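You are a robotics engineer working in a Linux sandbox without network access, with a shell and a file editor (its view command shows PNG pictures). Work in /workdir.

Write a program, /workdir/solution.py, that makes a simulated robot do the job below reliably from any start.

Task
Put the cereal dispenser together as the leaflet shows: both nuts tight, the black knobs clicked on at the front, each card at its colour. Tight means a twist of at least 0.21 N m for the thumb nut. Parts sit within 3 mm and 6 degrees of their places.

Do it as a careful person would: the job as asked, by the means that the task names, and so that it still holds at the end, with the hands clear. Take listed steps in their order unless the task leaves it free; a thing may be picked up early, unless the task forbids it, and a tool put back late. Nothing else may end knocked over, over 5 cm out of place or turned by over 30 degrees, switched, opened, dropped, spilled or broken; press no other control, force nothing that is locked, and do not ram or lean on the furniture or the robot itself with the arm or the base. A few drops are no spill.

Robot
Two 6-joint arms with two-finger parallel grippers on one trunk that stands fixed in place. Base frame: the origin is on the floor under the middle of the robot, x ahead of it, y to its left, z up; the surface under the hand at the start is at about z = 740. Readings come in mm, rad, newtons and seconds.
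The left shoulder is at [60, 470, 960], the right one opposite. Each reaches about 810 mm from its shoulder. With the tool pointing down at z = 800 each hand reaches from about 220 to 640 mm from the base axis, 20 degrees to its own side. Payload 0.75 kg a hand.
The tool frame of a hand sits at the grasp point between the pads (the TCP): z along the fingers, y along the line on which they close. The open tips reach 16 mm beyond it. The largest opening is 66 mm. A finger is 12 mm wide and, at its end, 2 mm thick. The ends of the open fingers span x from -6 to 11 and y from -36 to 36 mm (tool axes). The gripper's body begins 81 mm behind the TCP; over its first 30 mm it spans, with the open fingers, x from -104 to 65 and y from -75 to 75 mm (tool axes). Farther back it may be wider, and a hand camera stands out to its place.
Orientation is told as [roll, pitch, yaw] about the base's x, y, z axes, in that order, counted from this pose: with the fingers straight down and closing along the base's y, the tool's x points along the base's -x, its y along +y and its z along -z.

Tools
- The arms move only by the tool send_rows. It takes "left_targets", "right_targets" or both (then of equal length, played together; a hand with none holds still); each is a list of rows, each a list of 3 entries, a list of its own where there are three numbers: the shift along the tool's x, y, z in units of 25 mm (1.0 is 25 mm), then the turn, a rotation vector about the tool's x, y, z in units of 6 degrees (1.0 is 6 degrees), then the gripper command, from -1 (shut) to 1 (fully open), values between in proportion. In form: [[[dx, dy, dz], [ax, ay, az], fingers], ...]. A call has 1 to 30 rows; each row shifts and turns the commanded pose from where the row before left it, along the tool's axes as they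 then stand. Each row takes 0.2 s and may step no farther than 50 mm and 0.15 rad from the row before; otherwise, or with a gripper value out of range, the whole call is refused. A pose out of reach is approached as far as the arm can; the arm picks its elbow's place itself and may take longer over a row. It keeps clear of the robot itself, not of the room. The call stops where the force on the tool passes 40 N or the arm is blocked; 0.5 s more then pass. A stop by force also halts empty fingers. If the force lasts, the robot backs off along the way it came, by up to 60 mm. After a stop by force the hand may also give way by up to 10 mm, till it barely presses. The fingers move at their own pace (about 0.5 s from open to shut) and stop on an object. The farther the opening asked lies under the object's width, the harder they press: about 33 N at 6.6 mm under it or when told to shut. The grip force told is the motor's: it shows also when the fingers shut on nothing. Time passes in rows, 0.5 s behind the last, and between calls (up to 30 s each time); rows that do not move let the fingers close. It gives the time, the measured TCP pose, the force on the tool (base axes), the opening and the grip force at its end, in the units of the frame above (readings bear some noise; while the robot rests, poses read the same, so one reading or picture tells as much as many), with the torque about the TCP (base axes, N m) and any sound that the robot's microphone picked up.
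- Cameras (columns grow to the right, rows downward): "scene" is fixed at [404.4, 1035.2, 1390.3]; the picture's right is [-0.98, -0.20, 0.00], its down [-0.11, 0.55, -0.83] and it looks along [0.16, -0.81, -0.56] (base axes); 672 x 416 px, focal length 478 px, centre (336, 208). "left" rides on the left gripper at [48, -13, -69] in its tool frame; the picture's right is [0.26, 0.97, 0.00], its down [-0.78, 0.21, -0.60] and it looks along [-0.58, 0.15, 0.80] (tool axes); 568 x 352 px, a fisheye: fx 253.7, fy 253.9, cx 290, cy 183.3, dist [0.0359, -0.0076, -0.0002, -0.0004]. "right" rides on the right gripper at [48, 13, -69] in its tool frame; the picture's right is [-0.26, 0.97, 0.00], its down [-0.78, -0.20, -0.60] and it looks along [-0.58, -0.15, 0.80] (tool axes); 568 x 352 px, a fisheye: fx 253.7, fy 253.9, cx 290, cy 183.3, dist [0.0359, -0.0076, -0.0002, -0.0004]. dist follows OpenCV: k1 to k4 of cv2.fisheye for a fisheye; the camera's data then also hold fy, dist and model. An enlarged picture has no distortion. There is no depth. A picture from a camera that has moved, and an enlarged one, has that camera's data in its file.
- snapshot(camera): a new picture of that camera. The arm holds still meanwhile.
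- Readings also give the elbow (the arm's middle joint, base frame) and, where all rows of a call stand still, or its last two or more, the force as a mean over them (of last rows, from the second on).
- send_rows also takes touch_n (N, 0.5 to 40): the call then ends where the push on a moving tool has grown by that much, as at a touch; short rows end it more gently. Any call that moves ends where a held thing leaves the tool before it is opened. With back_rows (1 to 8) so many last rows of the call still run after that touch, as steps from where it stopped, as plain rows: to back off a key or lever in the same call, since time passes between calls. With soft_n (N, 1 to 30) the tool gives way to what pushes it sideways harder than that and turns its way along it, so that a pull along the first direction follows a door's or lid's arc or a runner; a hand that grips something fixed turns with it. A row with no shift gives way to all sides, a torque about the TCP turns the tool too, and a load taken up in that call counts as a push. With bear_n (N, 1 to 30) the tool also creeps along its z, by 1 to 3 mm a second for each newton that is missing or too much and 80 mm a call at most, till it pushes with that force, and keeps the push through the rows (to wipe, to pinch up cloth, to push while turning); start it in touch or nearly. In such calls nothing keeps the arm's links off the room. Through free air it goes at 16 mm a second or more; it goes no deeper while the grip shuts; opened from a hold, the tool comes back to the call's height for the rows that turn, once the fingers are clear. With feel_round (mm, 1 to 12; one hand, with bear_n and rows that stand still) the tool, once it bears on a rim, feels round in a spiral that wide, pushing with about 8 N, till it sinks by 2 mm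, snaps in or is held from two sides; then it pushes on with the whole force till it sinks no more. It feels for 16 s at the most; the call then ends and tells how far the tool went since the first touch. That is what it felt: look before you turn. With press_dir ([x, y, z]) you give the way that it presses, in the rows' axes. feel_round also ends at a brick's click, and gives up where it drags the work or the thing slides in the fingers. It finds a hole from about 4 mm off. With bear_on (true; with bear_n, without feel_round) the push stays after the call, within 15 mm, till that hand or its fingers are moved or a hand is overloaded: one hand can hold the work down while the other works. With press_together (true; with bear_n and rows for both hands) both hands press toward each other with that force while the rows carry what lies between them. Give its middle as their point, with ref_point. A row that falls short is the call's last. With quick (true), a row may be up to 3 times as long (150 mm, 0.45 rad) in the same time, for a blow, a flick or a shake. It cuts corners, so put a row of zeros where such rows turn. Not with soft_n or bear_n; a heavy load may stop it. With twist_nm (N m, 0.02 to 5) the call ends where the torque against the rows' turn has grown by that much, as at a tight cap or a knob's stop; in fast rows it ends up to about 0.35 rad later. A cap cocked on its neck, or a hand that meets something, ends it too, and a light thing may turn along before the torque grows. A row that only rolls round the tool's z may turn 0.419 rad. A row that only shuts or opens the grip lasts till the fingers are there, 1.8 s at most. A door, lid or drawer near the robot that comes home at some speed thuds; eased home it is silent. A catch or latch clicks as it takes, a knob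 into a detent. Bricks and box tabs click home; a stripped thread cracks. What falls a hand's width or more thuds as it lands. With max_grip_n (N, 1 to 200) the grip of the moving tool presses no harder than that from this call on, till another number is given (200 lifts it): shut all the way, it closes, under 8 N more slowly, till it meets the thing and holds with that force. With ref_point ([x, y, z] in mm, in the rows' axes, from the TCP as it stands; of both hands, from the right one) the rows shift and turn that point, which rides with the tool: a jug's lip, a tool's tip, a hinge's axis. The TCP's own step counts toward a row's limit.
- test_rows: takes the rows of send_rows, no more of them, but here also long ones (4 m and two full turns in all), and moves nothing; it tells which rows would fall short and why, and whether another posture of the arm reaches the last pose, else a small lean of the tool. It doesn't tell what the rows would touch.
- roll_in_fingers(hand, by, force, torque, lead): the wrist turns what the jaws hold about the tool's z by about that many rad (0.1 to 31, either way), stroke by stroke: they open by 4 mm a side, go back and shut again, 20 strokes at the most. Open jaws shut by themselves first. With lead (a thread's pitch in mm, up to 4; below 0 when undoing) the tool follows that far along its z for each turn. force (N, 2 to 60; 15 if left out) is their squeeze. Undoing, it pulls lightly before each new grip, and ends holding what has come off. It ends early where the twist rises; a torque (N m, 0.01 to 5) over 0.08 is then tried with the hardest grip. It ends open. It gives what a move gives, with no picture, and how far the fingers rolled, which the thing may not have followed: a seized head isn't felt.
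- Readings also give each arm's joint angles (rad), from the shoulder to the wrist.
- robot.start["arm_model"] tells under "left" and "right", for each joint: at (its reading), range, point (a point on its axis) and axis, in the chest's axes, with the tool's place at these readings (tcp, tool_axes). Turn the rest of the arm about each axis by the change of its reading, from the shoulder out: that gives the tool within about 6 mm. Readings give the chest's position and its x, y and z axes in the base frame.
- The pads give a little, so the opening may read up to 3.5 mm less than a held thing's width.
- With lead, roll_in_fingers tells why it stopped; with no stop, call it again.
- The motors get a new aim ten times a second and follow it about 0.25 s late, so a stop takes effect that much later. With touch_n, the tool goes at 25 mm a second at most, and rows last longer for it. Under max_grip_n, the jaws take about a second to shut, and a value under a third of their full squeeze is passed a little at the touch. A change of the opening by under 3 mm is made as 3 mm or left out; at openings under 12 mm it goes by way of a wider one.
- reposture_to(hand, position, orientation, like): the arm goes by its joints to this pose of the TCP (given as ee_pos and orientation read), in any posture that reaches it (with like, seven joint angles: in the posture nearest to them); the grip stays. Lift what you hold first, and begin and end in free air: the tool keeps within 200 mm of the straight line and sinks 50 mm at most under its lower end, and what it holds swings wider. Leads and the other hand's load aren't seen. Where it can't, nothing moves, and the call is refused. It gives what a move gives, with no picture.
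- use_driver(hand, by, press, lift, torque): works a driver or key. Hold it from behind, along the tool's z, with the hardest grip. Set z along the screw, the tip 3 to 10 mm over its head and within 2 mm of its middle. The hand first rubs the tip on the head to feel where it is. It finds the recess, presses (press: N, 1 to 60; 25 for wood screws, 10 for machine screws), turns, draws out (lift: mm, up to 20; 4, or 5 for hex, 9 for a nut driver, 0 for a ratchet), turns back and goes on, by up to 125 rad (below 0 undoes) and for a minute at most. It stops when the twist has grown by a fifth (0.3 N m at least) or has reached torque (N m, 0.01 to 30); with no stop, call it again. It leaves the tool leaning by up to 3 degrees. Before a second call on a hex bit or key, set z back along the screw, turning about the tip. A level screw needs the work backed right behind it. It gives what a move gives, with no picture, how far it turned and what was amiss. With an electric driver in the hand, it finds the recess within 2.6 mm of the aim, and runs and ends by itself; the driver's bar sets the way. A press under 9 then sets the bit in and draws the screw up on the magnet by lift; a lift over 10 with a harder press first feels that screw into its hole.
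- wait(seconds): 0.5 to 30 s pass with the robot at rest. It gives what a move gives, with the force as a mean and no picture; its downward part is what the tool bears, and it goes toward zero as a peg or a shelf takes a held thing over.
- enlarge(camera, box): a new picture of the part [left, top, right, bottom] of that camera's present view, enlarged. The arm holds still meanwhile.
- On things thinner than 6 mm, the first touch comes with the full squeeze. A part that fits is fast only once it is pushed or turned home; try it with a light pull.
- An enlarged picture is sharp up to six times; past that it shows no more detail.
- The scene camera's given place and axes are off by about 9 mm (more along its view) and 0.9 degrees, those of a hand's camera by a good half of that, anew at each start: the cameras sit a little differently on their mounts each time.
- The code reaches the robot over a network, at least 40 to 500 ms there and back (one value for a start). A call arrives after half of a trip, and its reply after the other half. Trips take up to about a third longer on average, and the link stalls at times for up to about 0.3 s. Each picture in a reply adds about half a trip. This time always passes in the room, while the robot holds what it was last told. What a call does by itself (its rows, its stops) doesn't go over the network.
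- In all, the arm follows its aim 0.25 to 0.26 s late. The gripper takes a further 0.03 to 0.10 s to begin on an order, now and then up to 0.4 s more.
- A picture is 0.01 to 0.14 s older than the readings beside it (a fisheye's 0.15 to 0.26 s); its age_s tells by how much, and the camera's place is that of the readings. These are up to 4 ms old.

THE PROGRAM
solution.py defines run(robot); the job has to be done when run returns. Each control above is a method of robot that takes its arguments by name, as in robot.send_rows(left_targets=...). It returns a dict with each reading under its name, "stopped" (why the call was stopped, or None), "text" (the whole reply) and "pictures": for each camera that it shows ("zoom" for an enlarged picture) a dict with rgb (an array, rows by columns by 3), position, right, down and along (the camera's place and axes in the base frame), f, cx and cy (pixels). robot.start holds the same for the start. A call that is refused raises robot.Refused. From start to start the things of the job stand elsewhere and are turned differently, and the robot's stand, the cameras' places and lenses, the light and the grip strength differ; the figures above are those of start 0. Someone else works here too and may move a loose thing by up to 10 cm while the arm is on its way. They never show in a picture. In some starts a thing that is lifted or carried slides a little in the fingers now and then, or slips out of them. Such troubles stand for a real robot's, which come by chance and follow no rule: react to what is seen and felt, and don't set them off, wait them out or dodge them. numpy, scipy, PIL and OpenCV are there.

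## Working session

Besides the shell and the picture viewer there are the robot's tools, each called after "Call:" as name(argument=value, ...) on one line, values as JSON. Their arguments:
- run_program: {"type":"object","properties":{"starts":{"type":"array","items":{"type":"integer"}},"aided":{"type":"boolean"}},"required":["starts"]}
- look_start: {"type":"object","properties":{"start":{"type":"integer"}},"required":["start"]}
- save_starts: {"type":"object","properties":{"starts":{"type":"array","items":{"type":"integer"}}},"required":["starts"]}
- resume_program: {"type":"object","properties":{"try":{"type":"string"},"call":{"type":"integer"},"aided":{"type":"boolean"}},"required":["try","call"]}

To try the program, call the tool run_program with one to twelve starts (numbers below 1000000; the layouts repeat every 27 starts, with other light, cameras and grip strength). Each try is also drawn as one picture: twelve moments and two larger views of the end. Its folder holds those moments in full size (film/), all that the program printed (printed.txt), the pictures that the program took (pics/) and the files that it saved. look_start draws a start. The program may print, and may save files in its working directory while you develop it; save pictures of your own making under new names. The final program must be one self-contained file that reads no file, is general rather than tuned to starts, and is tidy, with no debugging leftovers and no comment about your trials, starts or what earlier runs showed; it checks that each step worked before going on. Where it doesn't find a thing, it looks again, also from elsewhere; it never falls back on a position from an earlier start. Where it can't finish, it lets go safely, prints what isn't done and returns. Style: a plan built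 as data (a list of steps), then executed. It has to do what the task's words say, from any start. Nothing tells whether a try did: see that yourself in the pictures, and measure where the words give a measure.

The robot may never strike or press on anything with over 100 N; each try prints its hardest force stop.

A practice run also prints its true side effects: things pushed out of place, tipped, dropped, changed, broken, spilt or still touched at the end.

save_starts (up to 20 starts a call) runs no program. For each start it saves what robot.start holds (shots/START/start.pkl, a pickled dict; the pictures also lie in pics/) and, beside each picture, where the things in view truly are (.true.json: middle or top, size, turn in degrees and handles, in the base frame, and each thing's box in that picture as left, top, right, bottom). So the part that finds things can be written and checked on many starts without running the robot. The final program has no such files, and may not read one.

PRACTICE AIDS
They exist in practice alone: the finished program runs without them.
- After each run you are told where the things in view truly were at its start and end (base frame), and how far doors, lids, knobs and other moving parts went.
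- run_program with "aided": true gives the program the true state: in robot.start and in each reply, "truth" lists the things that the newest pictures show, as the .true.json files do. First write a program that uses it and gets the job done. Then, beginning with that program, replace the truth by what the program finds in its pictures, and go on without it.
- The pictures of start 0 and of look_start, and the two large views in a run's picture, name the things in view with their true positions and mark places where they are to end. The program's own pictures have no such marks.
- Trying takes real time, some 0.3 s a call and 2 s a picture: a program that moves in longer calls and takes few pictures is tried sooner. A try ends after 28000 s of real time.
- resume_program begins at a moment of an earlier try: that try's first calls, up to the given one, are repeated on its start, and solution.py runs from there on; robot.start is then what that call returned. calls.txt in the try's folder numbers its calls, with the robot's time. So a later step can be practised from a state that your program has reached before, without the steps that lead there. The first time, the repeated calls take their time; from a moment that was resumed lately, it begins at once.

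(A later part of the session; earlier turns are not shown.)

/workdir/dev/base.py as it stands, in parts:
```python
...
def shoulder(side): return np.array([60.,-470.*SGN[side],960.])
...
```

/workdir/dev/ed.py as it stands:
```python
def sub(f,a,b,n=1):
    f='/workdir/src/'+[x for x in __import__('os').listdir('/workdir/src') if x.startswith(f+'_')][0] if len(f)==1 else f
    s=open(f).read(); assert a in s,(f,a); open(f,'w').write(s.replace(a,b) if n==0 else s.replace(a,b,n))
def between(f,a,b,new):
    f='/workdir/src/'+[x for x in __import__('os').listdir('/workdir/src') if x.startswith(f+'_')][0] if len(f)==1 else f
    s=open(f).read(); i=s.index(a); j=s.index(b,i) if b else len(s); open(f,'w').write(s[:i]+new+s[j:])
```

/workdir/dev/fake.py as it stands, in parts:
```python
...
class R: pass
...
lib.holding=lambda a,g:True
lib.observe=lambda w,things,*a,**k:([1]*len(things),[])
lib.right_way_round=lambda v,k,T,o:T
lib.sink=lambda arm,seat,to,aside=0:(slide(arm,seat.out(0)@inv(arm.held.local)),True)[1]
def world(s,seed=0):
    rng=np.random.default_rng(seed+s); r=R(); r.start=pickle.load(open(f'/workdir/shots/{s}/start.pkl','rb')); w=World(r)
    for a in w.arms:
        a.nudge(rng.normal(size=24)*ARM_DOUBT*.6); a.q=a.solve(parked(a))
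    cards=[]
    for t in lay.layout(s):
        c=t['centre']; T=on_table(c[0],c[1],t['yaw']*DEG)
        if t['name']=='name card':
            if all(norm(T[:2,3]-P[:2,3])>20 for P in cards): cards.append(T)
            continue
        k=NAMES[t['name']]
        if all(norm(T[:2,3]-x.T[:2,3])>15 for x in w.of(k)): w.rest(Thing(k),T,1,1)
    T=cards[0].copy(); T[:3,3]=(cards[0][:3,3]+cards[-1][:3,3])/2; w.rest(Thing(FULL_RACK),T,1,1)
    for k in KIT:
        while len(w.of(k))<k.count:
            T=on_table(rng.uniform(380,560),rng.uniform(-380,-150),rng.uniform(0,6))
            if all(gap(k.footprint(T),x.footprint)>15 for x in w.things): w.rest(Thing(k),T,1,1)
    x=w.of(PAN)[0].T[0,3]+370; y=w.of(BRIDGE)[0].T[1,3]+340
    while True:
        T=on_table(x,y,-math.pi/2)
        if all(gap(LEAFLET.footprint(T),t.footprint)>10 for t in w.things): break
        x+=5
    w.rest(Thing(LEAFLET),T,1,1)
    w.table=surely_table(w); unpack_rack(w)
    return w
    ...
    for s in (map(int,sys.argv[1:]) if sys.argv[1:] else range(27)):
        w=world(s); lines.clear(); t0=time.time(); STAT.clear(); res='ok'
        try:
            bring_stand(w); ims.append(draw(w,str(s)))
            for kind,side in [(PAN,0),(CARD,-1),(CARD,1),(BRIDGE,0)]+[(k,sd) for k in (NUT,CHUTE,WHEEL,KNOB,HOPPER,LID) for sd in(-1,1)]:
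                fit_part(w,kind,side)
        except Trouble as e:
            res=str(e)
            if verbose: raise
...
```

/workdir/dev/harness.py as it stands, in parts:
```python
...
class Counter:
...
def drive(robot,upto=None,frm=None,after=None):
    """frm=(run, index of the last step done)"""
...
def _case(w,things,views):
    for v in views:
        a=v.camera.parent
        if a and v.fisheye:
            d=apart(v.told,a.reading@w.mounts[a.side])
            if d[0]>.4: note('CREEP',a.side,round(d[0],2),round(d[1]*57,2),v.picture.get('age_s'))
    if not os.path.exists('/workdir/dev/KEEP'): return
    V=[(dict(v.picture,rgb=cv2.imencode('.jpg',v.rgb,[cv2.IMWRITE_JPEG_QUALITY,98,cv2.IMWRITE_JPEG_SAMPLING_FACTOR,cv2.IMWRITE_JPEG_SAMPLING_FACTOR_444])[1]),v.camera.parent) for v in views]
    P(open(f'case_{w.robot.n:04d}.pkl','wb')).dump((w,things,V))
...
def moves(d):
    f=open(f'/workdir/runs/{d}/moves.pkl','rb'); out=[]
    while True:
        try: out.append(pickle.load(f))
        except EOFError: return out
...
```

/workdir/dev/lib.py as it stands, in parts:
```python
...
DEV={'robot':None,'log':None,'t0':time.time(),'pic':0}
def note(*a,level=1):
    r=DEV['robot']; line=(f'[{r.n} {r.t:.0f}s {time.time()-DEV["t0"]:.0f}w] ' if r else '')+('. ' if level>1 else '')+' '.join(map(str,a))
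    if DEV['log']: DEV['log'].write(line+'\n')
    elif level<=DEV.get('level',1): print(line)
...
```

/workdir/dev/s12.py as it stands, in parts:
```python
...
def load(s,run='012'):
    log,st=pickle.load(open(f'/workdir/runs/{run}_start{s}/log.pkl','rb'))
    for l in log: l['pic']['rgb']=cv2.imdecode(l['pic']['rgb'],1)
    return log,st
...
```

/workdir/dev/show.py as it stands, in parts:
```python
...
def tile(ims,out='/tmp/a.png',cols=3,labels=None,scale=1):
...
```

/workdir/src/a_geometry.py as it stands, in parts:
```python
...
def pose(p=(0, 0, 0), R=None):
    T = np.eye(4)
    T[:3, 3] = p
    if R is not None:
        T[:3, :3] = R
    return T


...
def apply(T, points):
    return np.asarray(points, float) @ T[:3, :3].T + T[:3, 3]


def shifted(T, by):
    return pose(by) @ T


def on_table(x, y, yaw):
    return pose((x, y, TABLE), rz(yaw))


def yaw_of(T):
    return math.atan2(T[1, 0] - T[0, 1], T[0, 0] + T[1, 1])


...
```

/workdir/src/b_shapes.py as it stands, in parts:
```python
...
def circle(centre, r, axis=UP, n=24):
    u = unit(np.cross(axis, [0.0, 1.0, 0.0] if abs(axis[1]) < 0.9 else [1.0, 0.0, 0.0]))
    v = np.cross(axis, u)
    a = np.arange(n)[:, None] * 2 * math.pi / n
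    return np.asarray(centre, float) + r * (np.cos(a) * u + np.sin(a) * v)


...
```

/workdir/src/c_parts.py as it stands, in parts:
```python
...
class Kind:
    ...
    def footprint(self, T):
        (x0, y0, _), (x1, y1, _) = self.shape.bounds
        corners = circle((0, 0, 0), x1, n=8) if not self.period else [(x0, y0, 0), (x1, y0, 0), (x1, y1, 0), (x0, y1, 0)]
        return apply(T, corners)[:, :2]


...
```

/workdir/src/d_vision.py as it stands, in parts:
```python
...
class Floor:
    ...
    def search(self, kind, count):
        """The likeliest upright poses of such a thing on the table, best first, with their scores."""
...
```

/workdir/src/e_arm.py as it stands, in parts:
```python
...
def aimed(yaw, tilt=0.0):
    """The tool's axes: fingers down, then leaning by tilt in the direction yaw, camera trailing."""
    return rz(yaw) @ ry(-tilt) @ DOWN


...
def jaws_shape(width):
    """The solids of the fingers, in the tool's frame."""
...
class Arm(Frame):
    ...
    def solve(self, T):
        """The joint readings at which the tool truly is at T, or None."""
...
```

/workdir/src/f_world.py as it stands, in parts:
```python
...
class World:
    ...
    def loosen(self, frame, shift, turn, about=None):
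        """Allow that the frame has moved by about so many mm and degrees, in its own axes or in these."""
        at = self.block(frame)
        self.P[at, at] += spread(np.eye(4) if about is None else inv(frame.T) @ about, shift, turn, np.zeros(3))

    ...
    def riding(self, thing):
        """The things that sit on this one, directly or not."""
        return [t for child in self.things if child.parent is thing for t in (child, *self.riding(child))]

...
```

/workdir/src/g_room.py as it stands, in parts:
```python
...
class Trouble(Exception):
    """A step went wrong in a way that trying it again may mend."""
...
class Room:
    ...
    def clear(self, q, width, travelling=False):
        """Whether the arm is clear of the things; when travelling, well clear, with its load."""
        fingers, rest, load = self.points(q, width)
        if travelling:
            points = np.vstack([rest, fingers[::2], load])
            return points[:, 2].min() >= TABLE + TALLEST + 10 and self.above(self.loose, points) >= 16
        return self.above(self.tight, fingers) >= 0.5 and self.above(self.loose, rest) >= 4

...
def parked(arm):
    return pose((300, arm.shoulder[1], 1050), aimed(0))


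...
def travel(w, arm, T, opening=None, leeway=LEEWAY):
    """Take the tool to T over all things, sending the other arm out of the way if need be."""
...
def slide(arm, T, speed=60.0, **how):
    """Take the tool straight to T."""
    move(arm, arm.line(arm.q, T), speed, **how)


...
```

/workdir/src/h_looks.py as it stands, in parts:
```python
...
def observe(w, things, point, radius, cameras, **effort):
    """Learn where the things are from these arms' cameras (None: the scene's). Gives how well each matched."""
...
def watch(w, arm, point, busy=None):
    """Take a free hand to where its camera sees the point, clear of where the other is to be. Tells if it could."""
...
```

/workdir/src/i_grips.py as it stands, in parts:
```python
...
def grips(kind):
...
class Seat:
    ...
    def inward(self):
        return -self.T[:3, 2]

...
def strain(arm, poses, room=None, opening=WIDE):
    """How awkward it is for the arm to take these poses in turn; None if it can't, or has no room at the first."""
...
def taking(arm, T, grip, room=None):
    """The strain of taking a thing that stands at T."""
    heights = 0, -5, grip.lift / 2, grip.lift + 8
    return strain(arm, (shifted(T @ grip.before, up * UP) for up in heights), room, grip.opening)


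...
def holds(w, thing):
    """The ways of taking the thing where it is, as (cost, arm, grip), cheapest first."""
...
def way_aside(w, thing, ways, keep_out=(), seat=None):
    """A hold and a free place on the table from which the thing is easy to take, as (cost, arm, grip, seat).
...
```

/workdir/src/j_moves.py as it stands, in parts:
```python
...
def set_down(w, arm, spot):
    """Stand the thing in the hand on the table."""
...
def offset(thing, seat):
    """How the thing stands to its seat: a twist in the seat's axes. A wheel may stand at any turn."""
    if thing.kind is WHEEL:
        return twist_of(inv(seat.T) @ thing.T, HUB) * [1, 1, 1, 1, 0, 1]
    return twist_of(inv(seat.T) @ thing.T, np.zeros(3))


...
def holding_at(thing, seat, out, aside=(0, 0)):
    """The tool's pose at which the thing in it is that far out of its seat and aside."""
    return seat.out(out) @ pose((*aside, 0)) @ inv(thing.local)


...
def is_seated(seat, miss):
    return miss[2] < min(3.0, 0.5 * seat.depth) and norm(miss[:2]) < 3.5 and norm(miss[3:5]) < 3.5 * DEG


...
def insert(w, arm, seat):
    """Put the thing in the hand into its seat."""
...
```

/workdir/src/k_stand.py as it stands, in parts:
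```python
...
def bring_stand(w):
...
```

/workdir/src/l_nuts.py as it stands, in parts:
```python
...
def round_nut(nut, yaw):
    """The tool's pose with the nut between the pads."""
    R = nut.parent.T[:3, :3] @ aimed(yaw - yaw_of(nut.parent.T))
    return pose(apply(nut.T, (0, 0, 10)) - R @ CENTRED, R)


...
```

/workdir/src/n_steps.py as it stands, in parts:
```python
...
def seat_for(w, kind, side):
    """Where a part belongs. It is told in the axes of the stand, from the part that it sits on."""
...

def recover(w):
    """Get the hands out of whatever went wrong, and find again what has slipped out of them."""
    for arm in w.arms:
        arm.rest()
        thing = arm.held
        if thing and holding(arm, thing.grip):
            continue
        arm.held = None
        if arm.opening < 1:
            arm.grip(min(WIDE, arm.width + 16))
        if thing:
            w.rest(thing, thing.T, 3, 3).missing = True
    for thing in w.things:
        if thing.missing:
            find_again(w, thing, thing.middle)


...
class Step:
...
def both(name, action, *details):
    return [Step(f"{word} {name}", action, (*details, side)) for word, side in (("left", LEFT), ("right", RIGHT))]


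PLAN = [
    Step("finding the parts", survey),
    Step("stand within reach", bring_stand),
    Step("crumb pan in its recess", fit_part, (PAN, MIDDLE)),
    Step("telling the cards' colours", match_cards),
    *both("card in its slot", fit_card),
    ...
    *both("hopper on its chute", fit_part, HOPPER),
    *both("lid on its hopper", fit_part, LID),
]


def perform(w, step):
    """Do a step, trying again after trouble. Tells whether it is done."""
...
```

View /workdir/runs/030_start36/film.png

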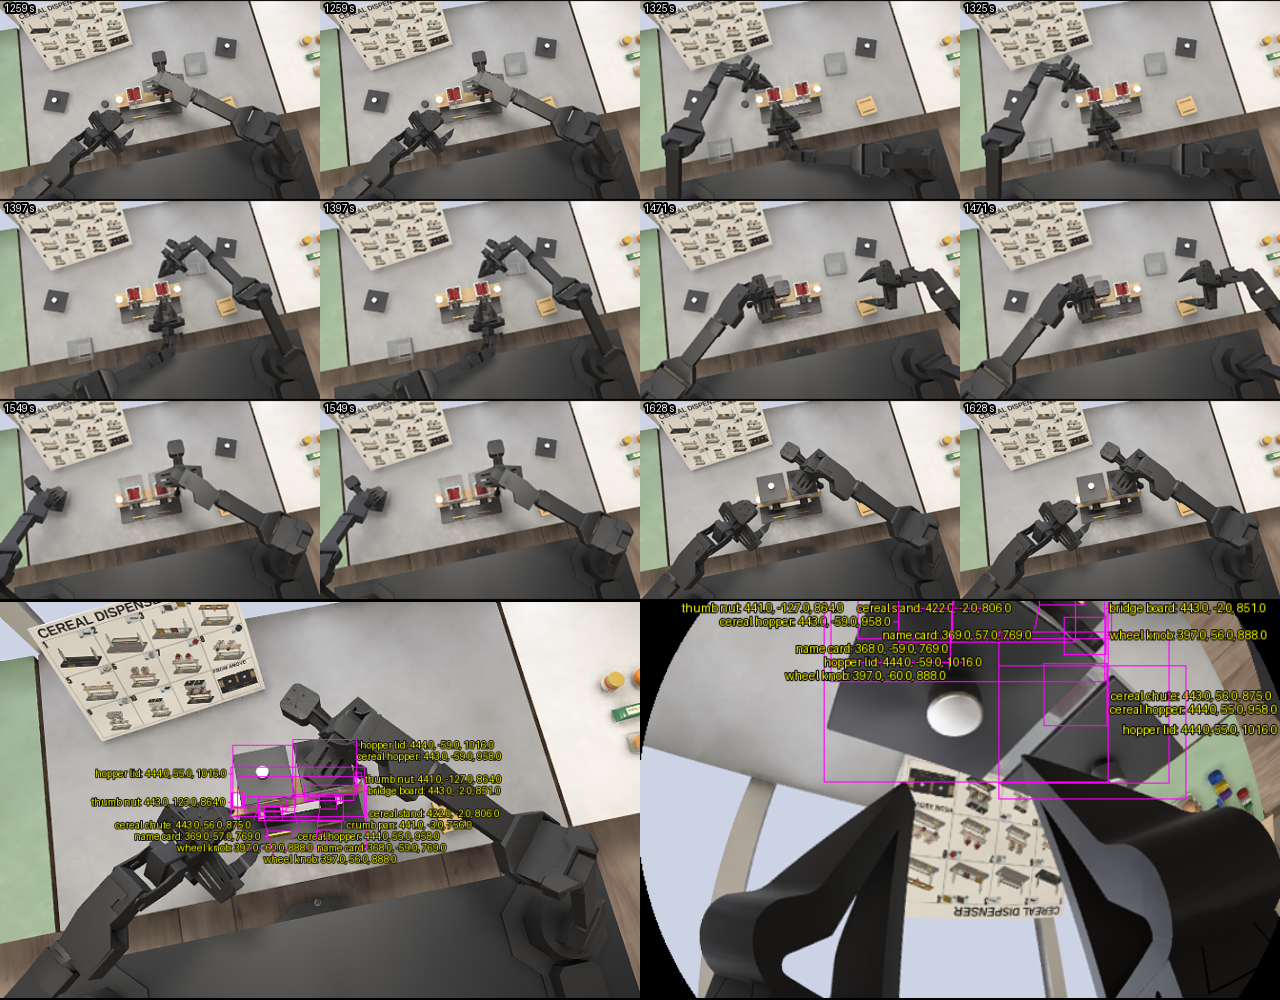

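```bash
cd /workdir; python3 - <<'E'
import sys; sys.path.insert(0,'/workdir/dev')
from ed import sub,between
sub('n','''def recover(w):''','''def clear_hands(w):
    for arm in sorted(w.arms, key=lambda arm: -arm.T[2, 3]):
        travel(w, arm, parked(arm))


def look_over(w):
    """With the hands away, see that the parts which show are still in their places."""
    clear_hands(w)
    stand = w.of(STAND)[0]
    parts = [thing for thing in w.riding(stand) if thing.kind in (BRIDGE, LID)]
    w.loosen(stand, ON_TABLE[0], 0.4 * ON_TABLE[1])
    for thing in parts:
        w.loosen(thing, 1.0, 1.0)
    cameras = [None] + [arm for arm in w.arms if watch(w, arm, stand.middle + 120 * UP)]
    matches = observe(w, [stand, *parts], stand.middle + 90 * UP, 190, cameras)[0][1:]
    note("last look", np.round(matches, 2), *[(offset(t, t.seat) * [1, 1, 1, 57, 57, 57]).round(1) for t in parts])  #dbg
    clear_hands(w)
    for thing, match in zip(parts, matches):
        if match < SEEN or not is_seated(thing.seat, offset(thing, thing.seat)):
            raise Trouble(f"the {thing.kind.name} was not seen in its place")


def recover(w):''')
sub('n','''    *both("lid on its hopper", fit_part, LID),
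''','''    *both("lid on its hopper", fit_part, LID),
    Step("last look, with the hands clear", look_over),
''')
open('/workdir/src/n_steps.py','a').write('''

def give_up(w):
    """Stand what the hands hold on the table, and take them away."""
    for arm in w.arms:
        with contextlib.suppress(Trouble, w.robot.Refused):
            way = arm.held and way_aside(w, arm.held, holds(w, arm.held))
            if way:
                set_down(w, arm, way[3])
    with contextlib.suppress(Trouble, w.robot.Refused):
        clear_hands(w)


def run(robot):
    w = World(robot)
    for k, step in enumerate(PLAN):
        if not perform(w, step):
            give_up(w)
            print("Not done: " + "; ".join(step.name for step in PLAN[k:]))
            return
    print("The cereal dispenser is put together.")
''')
E
cat > dev/build.py <<'E'
import glob,re,ast,sys
HEAD='''"""Put the cereal dispenser together with two arms.

The parts are found by fitting their edges to the pictures. The same fits calibrate the arms and the
cameras, in one Kalman filter. The stand is drawn to where both hands reach it, and then the steps of
the leaflet follow, as listed in PLAN at the end of this file.
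"""

'''
parts=[''.join(l for l in open(f) if not l.rstrip().endswith('#dbg')).strip('\n') for f in sorted(glob.glob('/workdir/src/[a-z]_*.py'))]
s=HEAD+'\n\n\n'.join(parts)+'\n'
ast.parse(s); assert not re.search(r'\bnote\(|DEV\b|dump_views|keep_case|#dbg',s)
open(sys.argv[1] if sys.argv[1:] else '/workdir/solution.py','w').write(s); print(s.count('\n'),'lines')
E
python3 dev/build.py /tmp/sol.py
cat > dev/stub.py <<'E'
import sys
sys.path.insert(0,'/workdir/dev')
from harness import *
def run(robot):
    drive(robot)
E
python3 - <<'E'
import sys; sys.path.insert(0,'/workdir/dev')
from ed import sub,between
f='/workdir/dev/fake.py'
between(f,'lib.observe=','def world','''lib.observe=lambda w,things,*a,**k:([1]*len(things),[])
lib.right_way_round=lambda v,k,T,o:T
lib.steady=lambda *a:None
def _in(w,arm,seat,cameras): slide(arm,holding_at(arm.held,seat,0))
lib.peck=lib.slip_on=_in
def _press(w,pushes):
    for a in pushes: a.snaps+=1
    return True
lib.press_together=_press
def _nut(w,arm,nut): slide(arm,round_nut(nut,yaw_of(arm.T@pose(R=DOWN))))
lib.take_hold=_nut
lib.stroke=lambda *a:1.
lib.print=lambda *a:None
lib.World.put0=lib.World.put
''')
sub(f,'r=R();','r=R(); r.Refused=KeyError;')
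between(f,"            for kind,side in [(PAN,0)","        except Trouble","""            w.cards=dict(zip((-1,1),w.of(CARD)[::1 if SEED%2 else -1]))
            for step in PLAN[2:]:
                if step.action is not match_cards: res=step.name; step.action(w,*step.details)
            res='ok'
""")
sub(f,"res=str(e)","res+=': '+str(e)")
sub(f,"w=world(s);","w=world(s,100*SEED);")
sub(f,"STAT={}","STAT={}; SEED=int(os.environ.get('SEED',0))")
E
cat dev/lay.py; cd dev; time python3 fake.py 9 | cut -c1-200
```

```text
2716 lines
import json,pickle,numpy as np,cv2,os
def layout(s):
    th={}
    for ss in (s,s+27,s+54):
      if os.path.exists(f'/workdir/shots/{ss}'):
        for c in('scene','left','right'):
            for t in json.load(open(f'/workdir/shots/{ss}/pics/000_{c}.true.json'))['things']:
                th[(t['name'],tuple(t['centre']))]=t
    return list(th.values())
if __name__=='__main__':
  ims=[]
  for s in range(27):
    im=np.full((280,480,3),255,np.uint8)
    P=lambda x,y:(int(240-y*0.38),int(280-(x-180)*0.38))
    for t in layout(s):
        c=np.array(t['centre'][:2]);a=np.radians(t['yaw']);u=np.array([np.cos(a),np.sin(a)]);v=np.array([-u[1],u[0]])
        sx,sy,sz=t['size']
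        if t['tilt']>45: sy=sz
        pts=[P(*(c+i*u*sx/2+j*v*sy/2)) for i,j in((1,1),(1,-1),(-1,-1),(-1,1))]
        col={'cereal stand':(0,0,0),'paddle wheel':(0,0,255),'cereal hopper':(255,128,0),'hopper lid':(80,80,80),'wheel knob':(255,0,255),'name card':(0,180,180),'cereal chute':(0,160,0)}.get(t['name'],(0,100,200))
        cv2.polylines(im,[np.array(pts)],True,col,1)
        if t['name'] in('cereal stand','cereal chute','paddle wheel'): cv2.line(im,P(*c),P(*(c-v*sy*0.7)),col,2)
    cv2.putText(im,f'{s} n={len(layout(s))}',(5,20),0,0.6,(0,0,0))
    for sg in(1,-1):
        cv2.circle(im,P(60,470*sg),int(650*.38),(200,200,200))
    cv2.rectangle(im,(0,0),(479,279),(0,0,0))
    ims.append(im)
  ims.append(ims[0]*0)
  cv2.imwrite('/tmp/a.png',np.vstack([np.hstack(ims[i*4:i*4+4]) for i in range(7)]))
  import collections
  S=collections.defaultdict(set)
  for s in range(27):
    for t in layout(s): S[t['name']].add((tuple(t['size']),t['tilt'],tuple(t['foot_top_z'])))
  for k,v in S.items(): print(k,v)
   drags (1, array([ 452., -101., -178.]), ['pan', 'bridge', 'nut']) (-1, array([ 407.,  -32., -137.]), ['pan', 'bridge', 'nut']) (-1, array([ 376.,   -6., -116.]), ['pan', 'bridge', 'nut']) (1, array
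   aside bridge (np.float64(3.2), 'left', 0, array([512., 312.]))
   drags (1, array([ 452., -101., -178.]), ['pan', 'nut']) (-1, array([ 407.,  -32., -137.]), ['pan', 'nut']) (-1, array([ 376.,   -6., -116.]), ['pan', 'nut']) (1, array([424., -12., -91.]), ['pan', 
   aside pan (np.float64(3.2), 'right', 0, array([ 400., -440.]))
   drags (1, array([ 452., -101., -178.]), ['nut']) (-1, array([ 407.,  -32., -137.]), ['nut']) (-1, array([ 376.,   -6., -116.]), ['nut']) (1, array([424., -12., -91.]), ['hopper', 'nut'])
   aside nut (np.float64(1.1), 'right', 0, array([ 448., -328.]))
   drags (1, array([ 452., -101., -178.]), []) (-1, array([ 407.,  -32., -137.]), []) (-1, array([ 376.,   -6., -116.]), []) (1, array([424., -12., -91.]), ['hopper'])
   drag 1 right 14 [ 622.    -99.   -177.08] [ 452.42 -101.27 -178.12]
   drags (-1, array([ 407.,  -32., -137.]), []) (-1, array([ 376.,   -6., -116.]), []) (1, array([424., -12., -91.]), ['hopper'])
   drag -1 right 14 [ 452.42 -101.27 -178.12] [ 406.9   -31.72 -136.92]
   drags (-1, array([ 376.,   -6., -116.]), []) (1, array([424., -12., -91.]), ['hopper'])
   drag -1 left 14 [ 406.9   -31.72 -136.92] [ 376.5    -6.11 -115.75]
   drags (1, array([424., -12., -91.]), ['hopper'])
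   aside hopper (np.float64(1.9), 'left', 10, array([368., 504.]))
   drags (1, array([424., -12., -91.]), [])
   drag 1 right 14 [ 376.5    -6.11 -115.75] [424.22 -11.67 -90.54]
   ways pan 2 (1.1, 'right', 10, array([444., -12.])) None
   ways card 16 (1.0, 'right', 10, array([371.,  47.])) None
   ways card 16 (0.6, 'right', 0, array([369., -69.])) None
   ways bridge 4 (2.4, 'left', -15, array([444., -12.])) None
   ways nut 48 (0.0, 'left', 0, array([446., 113.])) None
   ways nut 22 (0.3, 'right', 0, array([ 442., -137.])) None
   ways chute 373 (1.1, 'left', 20, array([445.,  46.])) None
   ways chute 355 (0.9, 'right', 10, array([443., -70.])) None
   ways wheel 13 (1.4, 'left', 20, array([436.,  46.])) None
   ways wheel 10 (0.9, 'right', 10, array([434., -70.])) None
   ways knob 13 (0.4, 'right', 0, array([410.,  47.])) None
   ways knob 14 (0.4, 'left', 15, array([408., -69.])) None
   ways hopper 508 (1.2, 'left', 20, array([445.,  46.])) None
   ways hopper 349 (0.7, 'right', 10, array([443., -70.])) None
   ways lid 177 (1.3, 'left', 30, array([445.,  46.])) None
   ways lid 114 (0.6, 'right', 20, array([443., -70.])) None
9 ok | drags 4 aside ['bridge', 'pan', 'nut', 'hopper'] | staged [] max 2.4 8 s cpu 591 s
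real	0m8.729s
user	0m8.424s
sys	0m0.156s
```

```bash
cd /workdir/dev; (SEED=0 python3 fake.py > /tmp/f0.txt 2>&1; cp /tmp/a.png /tmp/b.png) & SEED=1 python3 fake.py > /tmp/f1.txt 2>&1; wait; sed -E "s/'//g" /tmp/f0.txt | cut -c1-190; grep -v ' ok ' /tmp/f1.txt | sed -E "s/'//g" | cut -c1-190
```

```text
0 crumb pan in its recess: the pan is out of reach | drags 3 aside [bridge, pan, hopper, chute, wheel] | staged [] max 0 4 s cpu 160 s
1 ok | drags 2 aside [bridge, pan, wheel] | staged [] max 3.3 5 s cpu 533 s
2 ok: no way was found to bring the stand within reach | drags 0 aside [bridge!, hopper, bridge!, wheel, bridge!, knob, bridge!] | staged [] max 0 2 s cpu 46 s
3 ok | drags 5 aside [bridge, pan, hopper, wheel] | staged [] max 1.5 8 s cpu 609 s
4 ok | drags 4 aside [bridge, hopper, chute, wheel, knob] | staged [] max 1.8 9 s cpu 625 s
5 ok | drags 4 aside [bridge, hopper, wheel, knob] | staged [] max 1.6 8 s cpu 587 s
6 ok | drags 4 aside [bridge, wheel, knob] | staged [] max 2.2 7 s cpu 599 s
7 ok | drags 2 aside [bridge, hopper, chute, wheel] | staged [] max 1.8 6 s cpu 543 s
8 ok: no way was found to bring the stand within reach | drags 0 aside [bridge!, wheel, bridge!] | staged [] max 0 1 s cpu 15 s
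9 ok | drags 4 aside [bridge, pan, nut, hopper] | staged [] max 2.4 7 s cpu 591 s
10 left knob clicked on: no hand gets behind the wheel | drags 2 aside [bridge, hopper, chute, wheel, knob, lid] | staged [bridge] max 1.8 5 s cpu 453 s
11 ok | drags 3 aside [bridge, chute, wheel, knob] | staged [] max 1.8 7 s cpu 581 s
12 ok | drags 2 aside [bridge] | staged [] max 4.9 5 s cpu 495 s
13 ok | drags 3 aside [bridge, pan, wheel] | staged [] max 1.9 6 s cpu 572 s
14 right chute in the bridge: the chute is out of reach | drags 3 aside [bridge, pan, wheel] | staged [pan] max 1.8 3 s cpu 321 s
15 ok | drags 4 aside [bridge, pan, wheel, chute, knob, hopper, nut] | staged [pan, nut, wheel] max 1.8 11 s cpu 716 s
16 ok | drags 2 aside [bridge, wheel] | staged [] max 7.6 5 s cpu 509 s
17 right hopper on its chute: no grip on the hopper serves its place | drags 3 aside [bridge, wheel] | staged [] max 1.8 7 s cpu 434 s
18 ok | drags 5 aside [bridge, hopper, chute, wheel] | staged [] max 1.5 7 s cpu 624 s
19 ok | drags 3 aside [bridge, hopper, wheel] | staged [] max 1.8 6 s cpu 554 s
20 ok: no way was found to bring the stand within reach | drags 0 aside [bridge!, wheel, bridge!] | staged [] max 0 1 s cpu 18 s
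21 ok | drags 3 aside [bridge, hopper, chute, wheel, knob] | staged [] max 1.8 6 s cpu 610 s
22 left knob clicked on: no hand gets behind the wheel | drags 3 aside [bridge, pan, hopper, wheel] | staged [] max 1.6 5 s cpu 411 s
23 bridge on the posts: the bridge is out of reach | drags 4 aside [bridge, chute, wheel] | staged [] max 1.2 2 s cpu 213 s
24 left knob clicked on: no hand gets behind the wheel | drags 2 aside [bridge, knob, pan, wheel] | staged [] max 1.7 4 s cpu 390 s
25 ok | drags 2 aside [bridge] | staged [] max 1.8 5 s cpu 478 s
26 ok | drags 6 aside [bridge, pan, chute, wheel] | staged [] max 1.6 8 s cpu 641 s
0 right knob clicked on: no hand gets behind the wheel | drags 3 aside [bridge, pan, hopper, chute, wheel] | staged [] max 1.8 7 s cpu 476 s
2 ok: no way was found to bring the stand within reach | drags 0 aside [bridge!, hopper, bridge!, wheel, bridge!, knob, bridge!] | staged [] max 0 2 s cpu 46 s
4 right knob clicked on: the knob is out of reach | drags 3 aside [bridge, hopper, chute, wheel, knob] | staged [] max 1.8 6 s cpu 445 s
7 right knob clicked on: no hand gets behind the wheel | drags 2 aside [bridge, hopper, chute, wheel] | staged [] max 3.3 4 s cpu 423 s
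8 ok: no way was found to bring the stand within reach | drags 0 aside [bridge!, wheel, bridge!] | staged [] max 0 1 s cpu 16 s
14 right chute in the bridge: the chute is out of reach | drags 3 aside [bridge, pan, wheel] | staged [pan] max 1.9 3 s cpu 317 s
17 right hopper on its chute: no grip on the hopper serves its place | drags 3 aside [bridge, wheel] | staged [] max 2.3 6 s cpu 435 s
18 right knob clicked on: no hand gets behind the wheel | drags 6 aside [bridge, hopper, chute, wheel] | staged [] max 1.8 5 s cpu 518 s
19 left knob clicked on: no hand gets behind the wheel | drags 3 aside [bridge, pan, wheel] | staged [] max 1.8 4 s cpu 415 s
20 ok: no way was found to bring the stand within reach | drags 0 aside [bridge!, wheel, bridge!] | staged [] max 0 1 s cpu 16 s
22 left knob clicked on: no hand gets behind the wheel | drags 3 aside [bridge, pan, hopper, wheel] | staged [] max 1.7 4 s cpu 412 s
23 bridge on the posts: the bridge is out of reach | drags 4 aside [bridge, chute, wheel] | staged [] max 1.1 2 s cpu 216 s
24 right knob clicked on: the knob is out of reach | drags 4 aside [bridge, knob!, pan, wheel] | staged [] max 1.6 4 s cpu 413 s
```

```bash
cd /workdir/dev; cat > fv.py <<'E'
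from fake import *
import fake
def draw2(w,label=''):
    im=np.full((330,560,3),255,np.uint8); k=.4; P=lambda p:np.array([280-p[:,1]*k,330-(p[:,0]-120)*k]).T.astype(np.int32)
    for a in w.arms:
        for r in (250,600): cv2.circle(im,tuple(P(a.shoulder[None])[0]),int(r*k),(220,220,255))
    for t in w.things:
        cv2.polylines(im,[P(t.footprint)],True,{STAND:(0,0,0),WHEEL:(255,0,0),CHUTE:(0,160,0),HOPPER:(0,128,255),KNOB:(255,0,255),LID:(100,100,100)}.get(t.kind,(160,100,0)),1)
        if t.kind is STAND: cv2.polylines(im,[P(apply(t.T,[(0,0,0),(0,-65,0)]))],False,(0,0,0),2)
    cv2.polylines(im,[P(w.table)],True,(200,200,200)); cv2.polylines(im,[P(STAND.footprint(on_table(*HOME)))],True,(255,200,200))
    cv2.putText(im,label,(5,20),0,.5,(0,0,0)); return im
if __name__=='__main__':
    lib.note=lambda *a,**k:None; ims=[]
    for s in map(int,sys.argv[1:]):
        w=world(s,100*SEED); ims.append(draw2(w,str(s))); res='ok'
        try:
            bring_stand(w); w.cards=dict(zip((-1,1),w.of(CARD)[::1 if SEED%2 else -1]))
            for step in PLAN[2:]:
                if step.action is not match_cards: step.action(w,*step.details)
        except Trouble as e: res=str(e)
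        ims.append(draw2(w,res))
    tile(ims,'/tmp/a.png',4 if len(ims)>6 else 2,scale=.85 if len(ims)>6 else 1)
E
python3 fv.py 0 2 8 14 17 20 23 22
```

```text
(no output)
```

View /tmp/a.png

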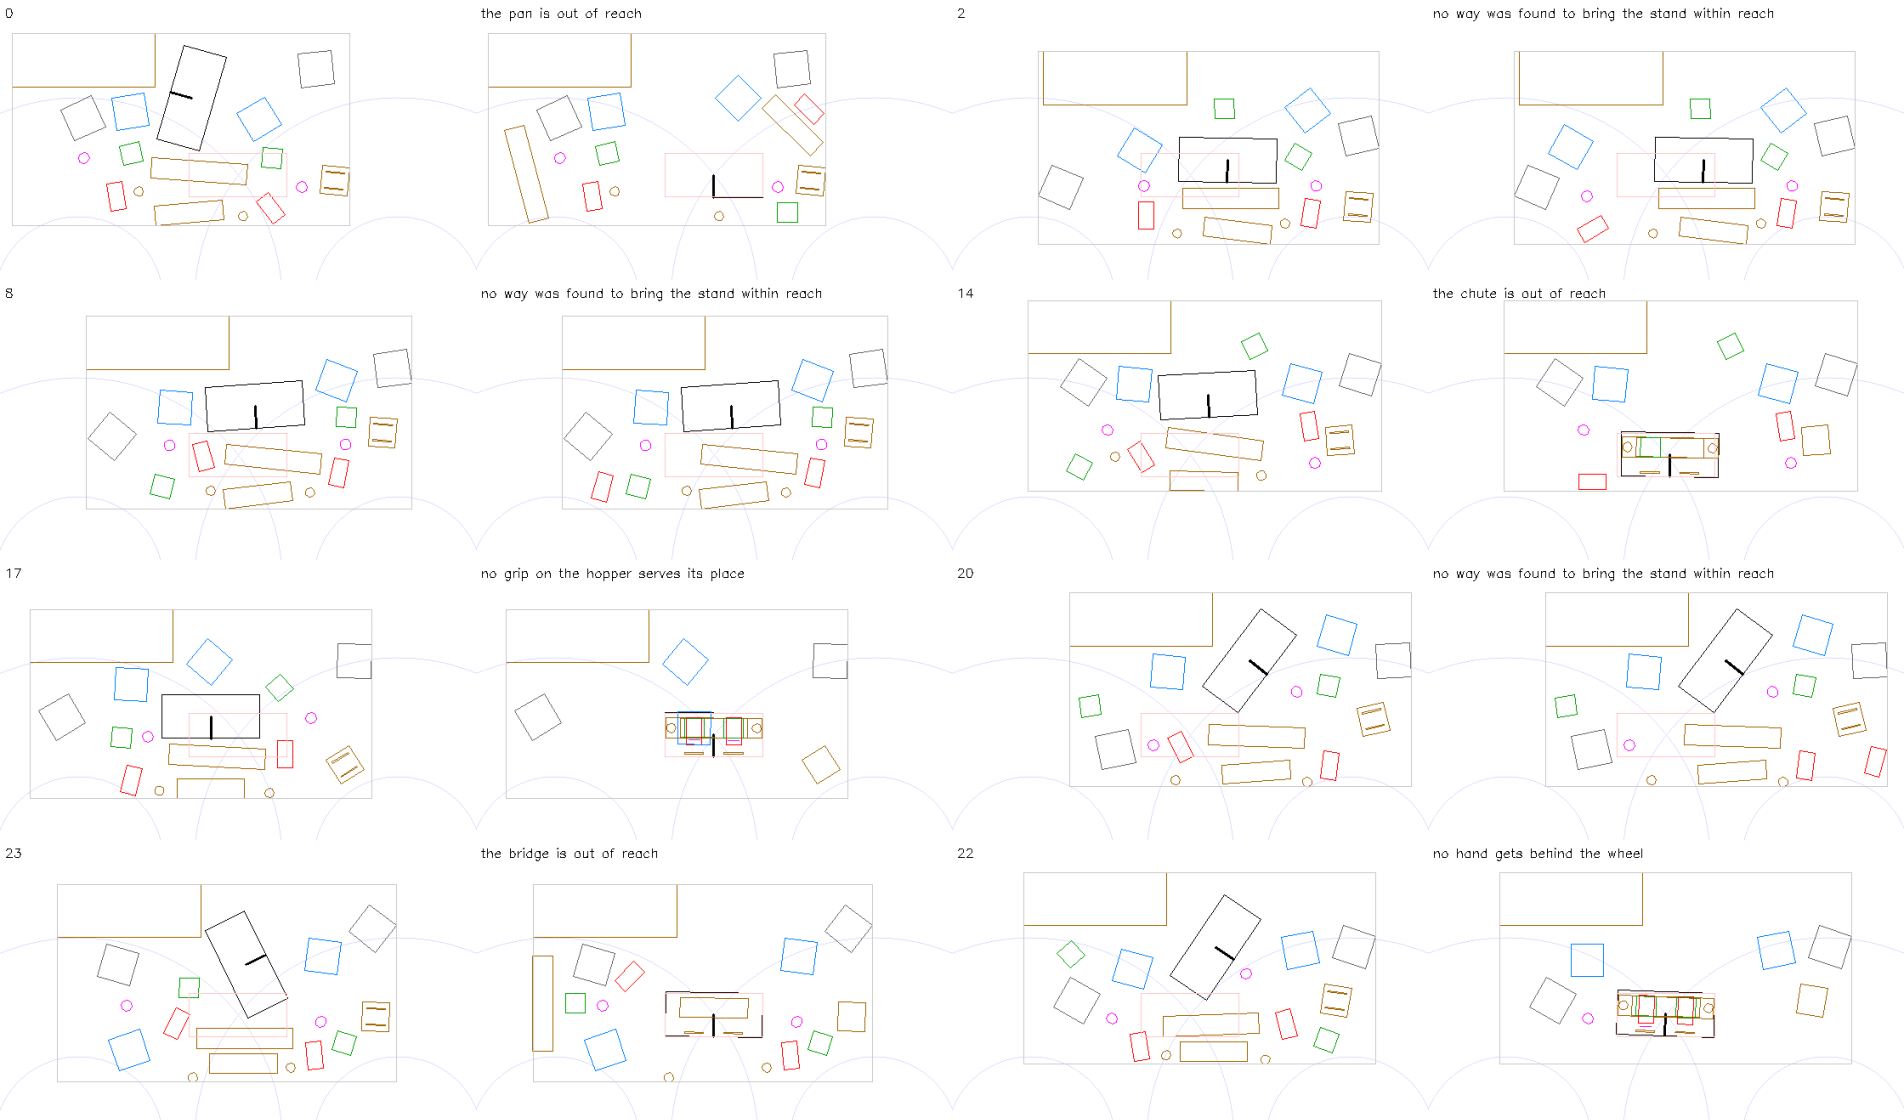

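```bash
cd /workdir/dev; cat > fd.py <<'E'
from fake import *
import fake,collections
lib.note=lambda *a,**k:None
def upto(s,seed):
    w=world(s,100*seed)
    try:
        bring_stand(w); w.cards=dict(zip((-1,1),w.of(CARD)[::1 if seed%2 else -1]))
        for step in PLAN[2:]:
            if step.action is not match_cards: step.action(w,*step.details)
    except Trouble as e: print(s,seed,e)
    return w
def why(w,t):
    print(' ',t.kind.name,t.T[:2,3],round(yaw_of(t.T)/DEG),[round(norm(a.shoulder[:2]-t.T[:2,3])) for a in w.arms],len(grips(t.kind)))
    for a in w.arms:
        room=Room(w,a,touched=[t],alone=True); c=collections.Counter()
        for g in grips(t.kind):
            q=a.solve(t.T@g.before)
            if q is not None: c[(g.tilt,g.width,'path' if taking(a,t.T,g) is None else 'room' if not room.clear(q,g.opening) else 'ok')]+=1
        print('   ',a.side,dict(c))
if __name__=='__main__':
  for s,seed,k in((14,0,CHUTE),(17,0,HOPPER),(4,1,KNOB),(24,1,KNOB)):
    w=upto(s,seed)
    for t in w.of(k):
        if not t.done: why(w,t)
  for s,seed in((22,0),(10,0),(7,1)):
    w=upto(s,seed); arm=[a for a in w.arms if not a.held][0]; side=LEFT if arm is w.left else RIGHT; seat=seat_for(w,KNOB,side); print(w.of(STAND)[0].T[:2,3],yaw_of(w.of(STAND)[0].T)/DEG)
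    room,end=Room(w,arm),seat.out(SOCKET-SHAFT)[:3,3]; corners=np.vstack(jaws_shape(0).hulls); c=collections.Counter()
    for swing,tilt,roll in itertools.product((10,25,40,55,70),(90,80,65,50,35,20),ALL_ROUND):
        R=aimed(math.atan2(*seat.inward[1::-1])+arm.sign*(90+swing)*DEG,tilt*DEG)@rz(roll); first=corners[np.argmin(corners@R.T@seat.inward)]; T=pose(end-R@first,R)
        if first[2]>15 and strain(arm,[shifted(T,b*seat.inward) for b in(12,0,25)]) is not None: c[(swing,tilt,room.clear(arm.solve(shifted(T,12*seat.inward)),0))]+=1
    print(dict(c))
E
python3 fd.py | sed "s/'//g" | cut -c1-600
```

```text
14 0 the chute is out of reach
  chute [ 750. -190.] 26 [955, 745] 408
    left {}
    right {(70, 58, path): 1}
17 0 no grip on the hopper serves its place
  hopper [645.  84.] 140 [701, 806] 616
    left {(-30, 3, path): 2, (30, 3, path): 4, (40, 3, room): 9, (50, 3, room): 10, (60, 3, room): 1, (30, 3, room): 5, (40, 3, ok): 8, (50, 3, ok): 5, (30, 3, ok): 3, (40, 3, path): 1}
    right {}
4 1 the knob is out of reach
  knob [416. 216.] -45 [437, 773] 72
    left {(0, 32.4, room): 22, (15, 32.4, room): 22, (30, 32.4, room): 20}
    right {}
24 1 the knob is out of reach
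  knob [533. 109.] 4 [595, 748] 72
    left {(15, 32.4, room): 11, (30, 32.4, room): 10, (30, 32.4, path): 1}
    right {}
22 0 no hand gets behind the wheel
[434.4    0.62] -92.01022761924793
{}
10 0 no hand gets behind the wheel
[433.13 -11.54] -91.42827451459858
{}
7 1 no hand gets behind the wheel
[434.47  11.37] -87.9618129974277
{}
```

```bash
cd /workdir/dev; cat > fd2.py <<'E'
from fd import *
w=upto(22,0); print([(a.side,a.held and a.held.kind.name,a.errors[:6]/DEG) for a in w.arms])
arm=w.left; seat=seat_for(w,KNOB,LEFT); end=seat.out(SOCKET-SHAFT)[:3,3]; print(end,seat.inward); corners=np.vstack(jaws_shape(0).hulls)
lib.LOWEST[:]=-9; lib.HIGHEST[:]=9
for swing,tilt in itertools.product((10,25,40),(90,80,65)):
    out=[]
    for roll in ALL_ROUND[::3]:
        R=aimed(math.atan2(*seat.inward[1::-1])+arm.sign*(90+swing)*DEG,tilt*DEG)@rz(roll); first=corners[np.argmin(corners@R.T@seat.inward)]; T=pose(end-R@first,R)
        q=arm.solve(shifted(T,25*seat.inward)); out.append((round(roll/DEG),first[2],q))
    print(swing,tilt,[(o[0],o[1]) for o in out if o[1]>15],out[0][2])
E
python3 fd2.py | sed "s/np.float64//g" | cut -c1-300
```

```text
22 0 no hand gets behind the wheel
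[('left', None, array([-0.84, -0.72, -0.78, -1.31,  3.04, -3.36])), ('right', 'knob', array([-0.39, -0.46,  1.21,  0.36, -1.89, -2.  ]))]
[487.56  56.79 888.  ] [ 1.   -0.04 -0.  ]
10 90 [] [ 0.51  1.31  0.71  1.71  1.26 -1.95]
10 80 [] [ 0.51  1.23  0.76  1.53  1.19 -1.88]
10 65 [] [ 0.52  1.16  0.78  1.24  1.12 -1.72]
25 90 [(0, (16.0)), (90, (16.0)), (180, (16.0)), (270, (16.0))] [ 0.4   1.36  0.51  1.57  1.6  -1.79]
25 80 [(90, (16.0)), (180, (16.0)), (270, (16.0))] None
25 65 [(270, (16.0))] None
40 90 [(0, (16.0)), (45, (16.0)), (90, (16.0)), (135, (16.0)), (180, (16.0)), (225, (16.0)), (270, (16.0)), (315, (16.0))] None
40 80 [(0, (16.0)), (45, (16.0)), (90, (16.0)), (135, (16.0)), (180, (16.0)), (225, (16.0)), (270, (16.0)), (315, (16.0))] None
40 65 [(0, (16.0)), (45, (16.0)), (90, (16.0)), (135, (16.0)), (180, (16.0)), (225, (16.0)), (270, (16.0)), (315, (16.0))] None
```

```bash
cd /workdir/dev; python3 - <<'E'
import pickle
s=pickle.load(open('/workdir/shots/0/start.pkl','rb'))
m=s['arm_model']['left']
for k,v in m.items():
    if isinstance(v,list) and isinstance(v[0],dict):
        for j in v: print(j['range'])
    else: print(k,str(v)[:300])
E
python3 - <<'E'
import sys; sys.path.insert(0,'/workdir/dev')
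from harness import *
import glob
q=np.array([m['q'] for d in glob.glob('/workdir/runs/0[23][0-9]_*/moves.pkl') for m in moves(d.split('/')[-2])]); print(q.min(0),q.max(0))
E
```

```text
at [0.87616, 0.12863, 0.0, 1.45264, -0.00035, 1.57184, 0.87458]
range [[-3.05433, 3.05433], [-1.81514, 1.22173], [0.0, 0.0], [0.03491, 3.10669], [-3.05433, 3.05433], [-1.8326, 2.19911], [-3.05433, 3.05433]]
point [[60.0, 470.0, -48.1], [60.0, 470.0, 0.0], [60.0, 470.0, 0.0], [122.4, 395.1, 289.9], [250.5, 241.4, 287.8], [314.5, 164.6, 286.7], [313.7, 165.6, 182.0]]
axis [[0.0, 0.0, -1.0], [0.7682, 0.6402, 0.0], [0.0, 0.0, 0.0], [0.7682, 0.6402, 0.0], [-0.6401, 0.7682, 0.0106], [0.7682, 0.6402, 0.0003], [0.0072, -0.0091, 0.9999]]
slides [False, False, False, False, False, False, False]
tcp [313.1, 166.4, 87.0]
tool_axes [[-1.0, 0.0007, 0.0064], [0.0007, 1.0, 0.0091], [-0.0064, 0.0091, -0.9999]]
[-0.97 -0.66  0.52 -2.06  0.22 -3.06] [1.46 1.16 2.92 2.02 2.1  2.95]
```

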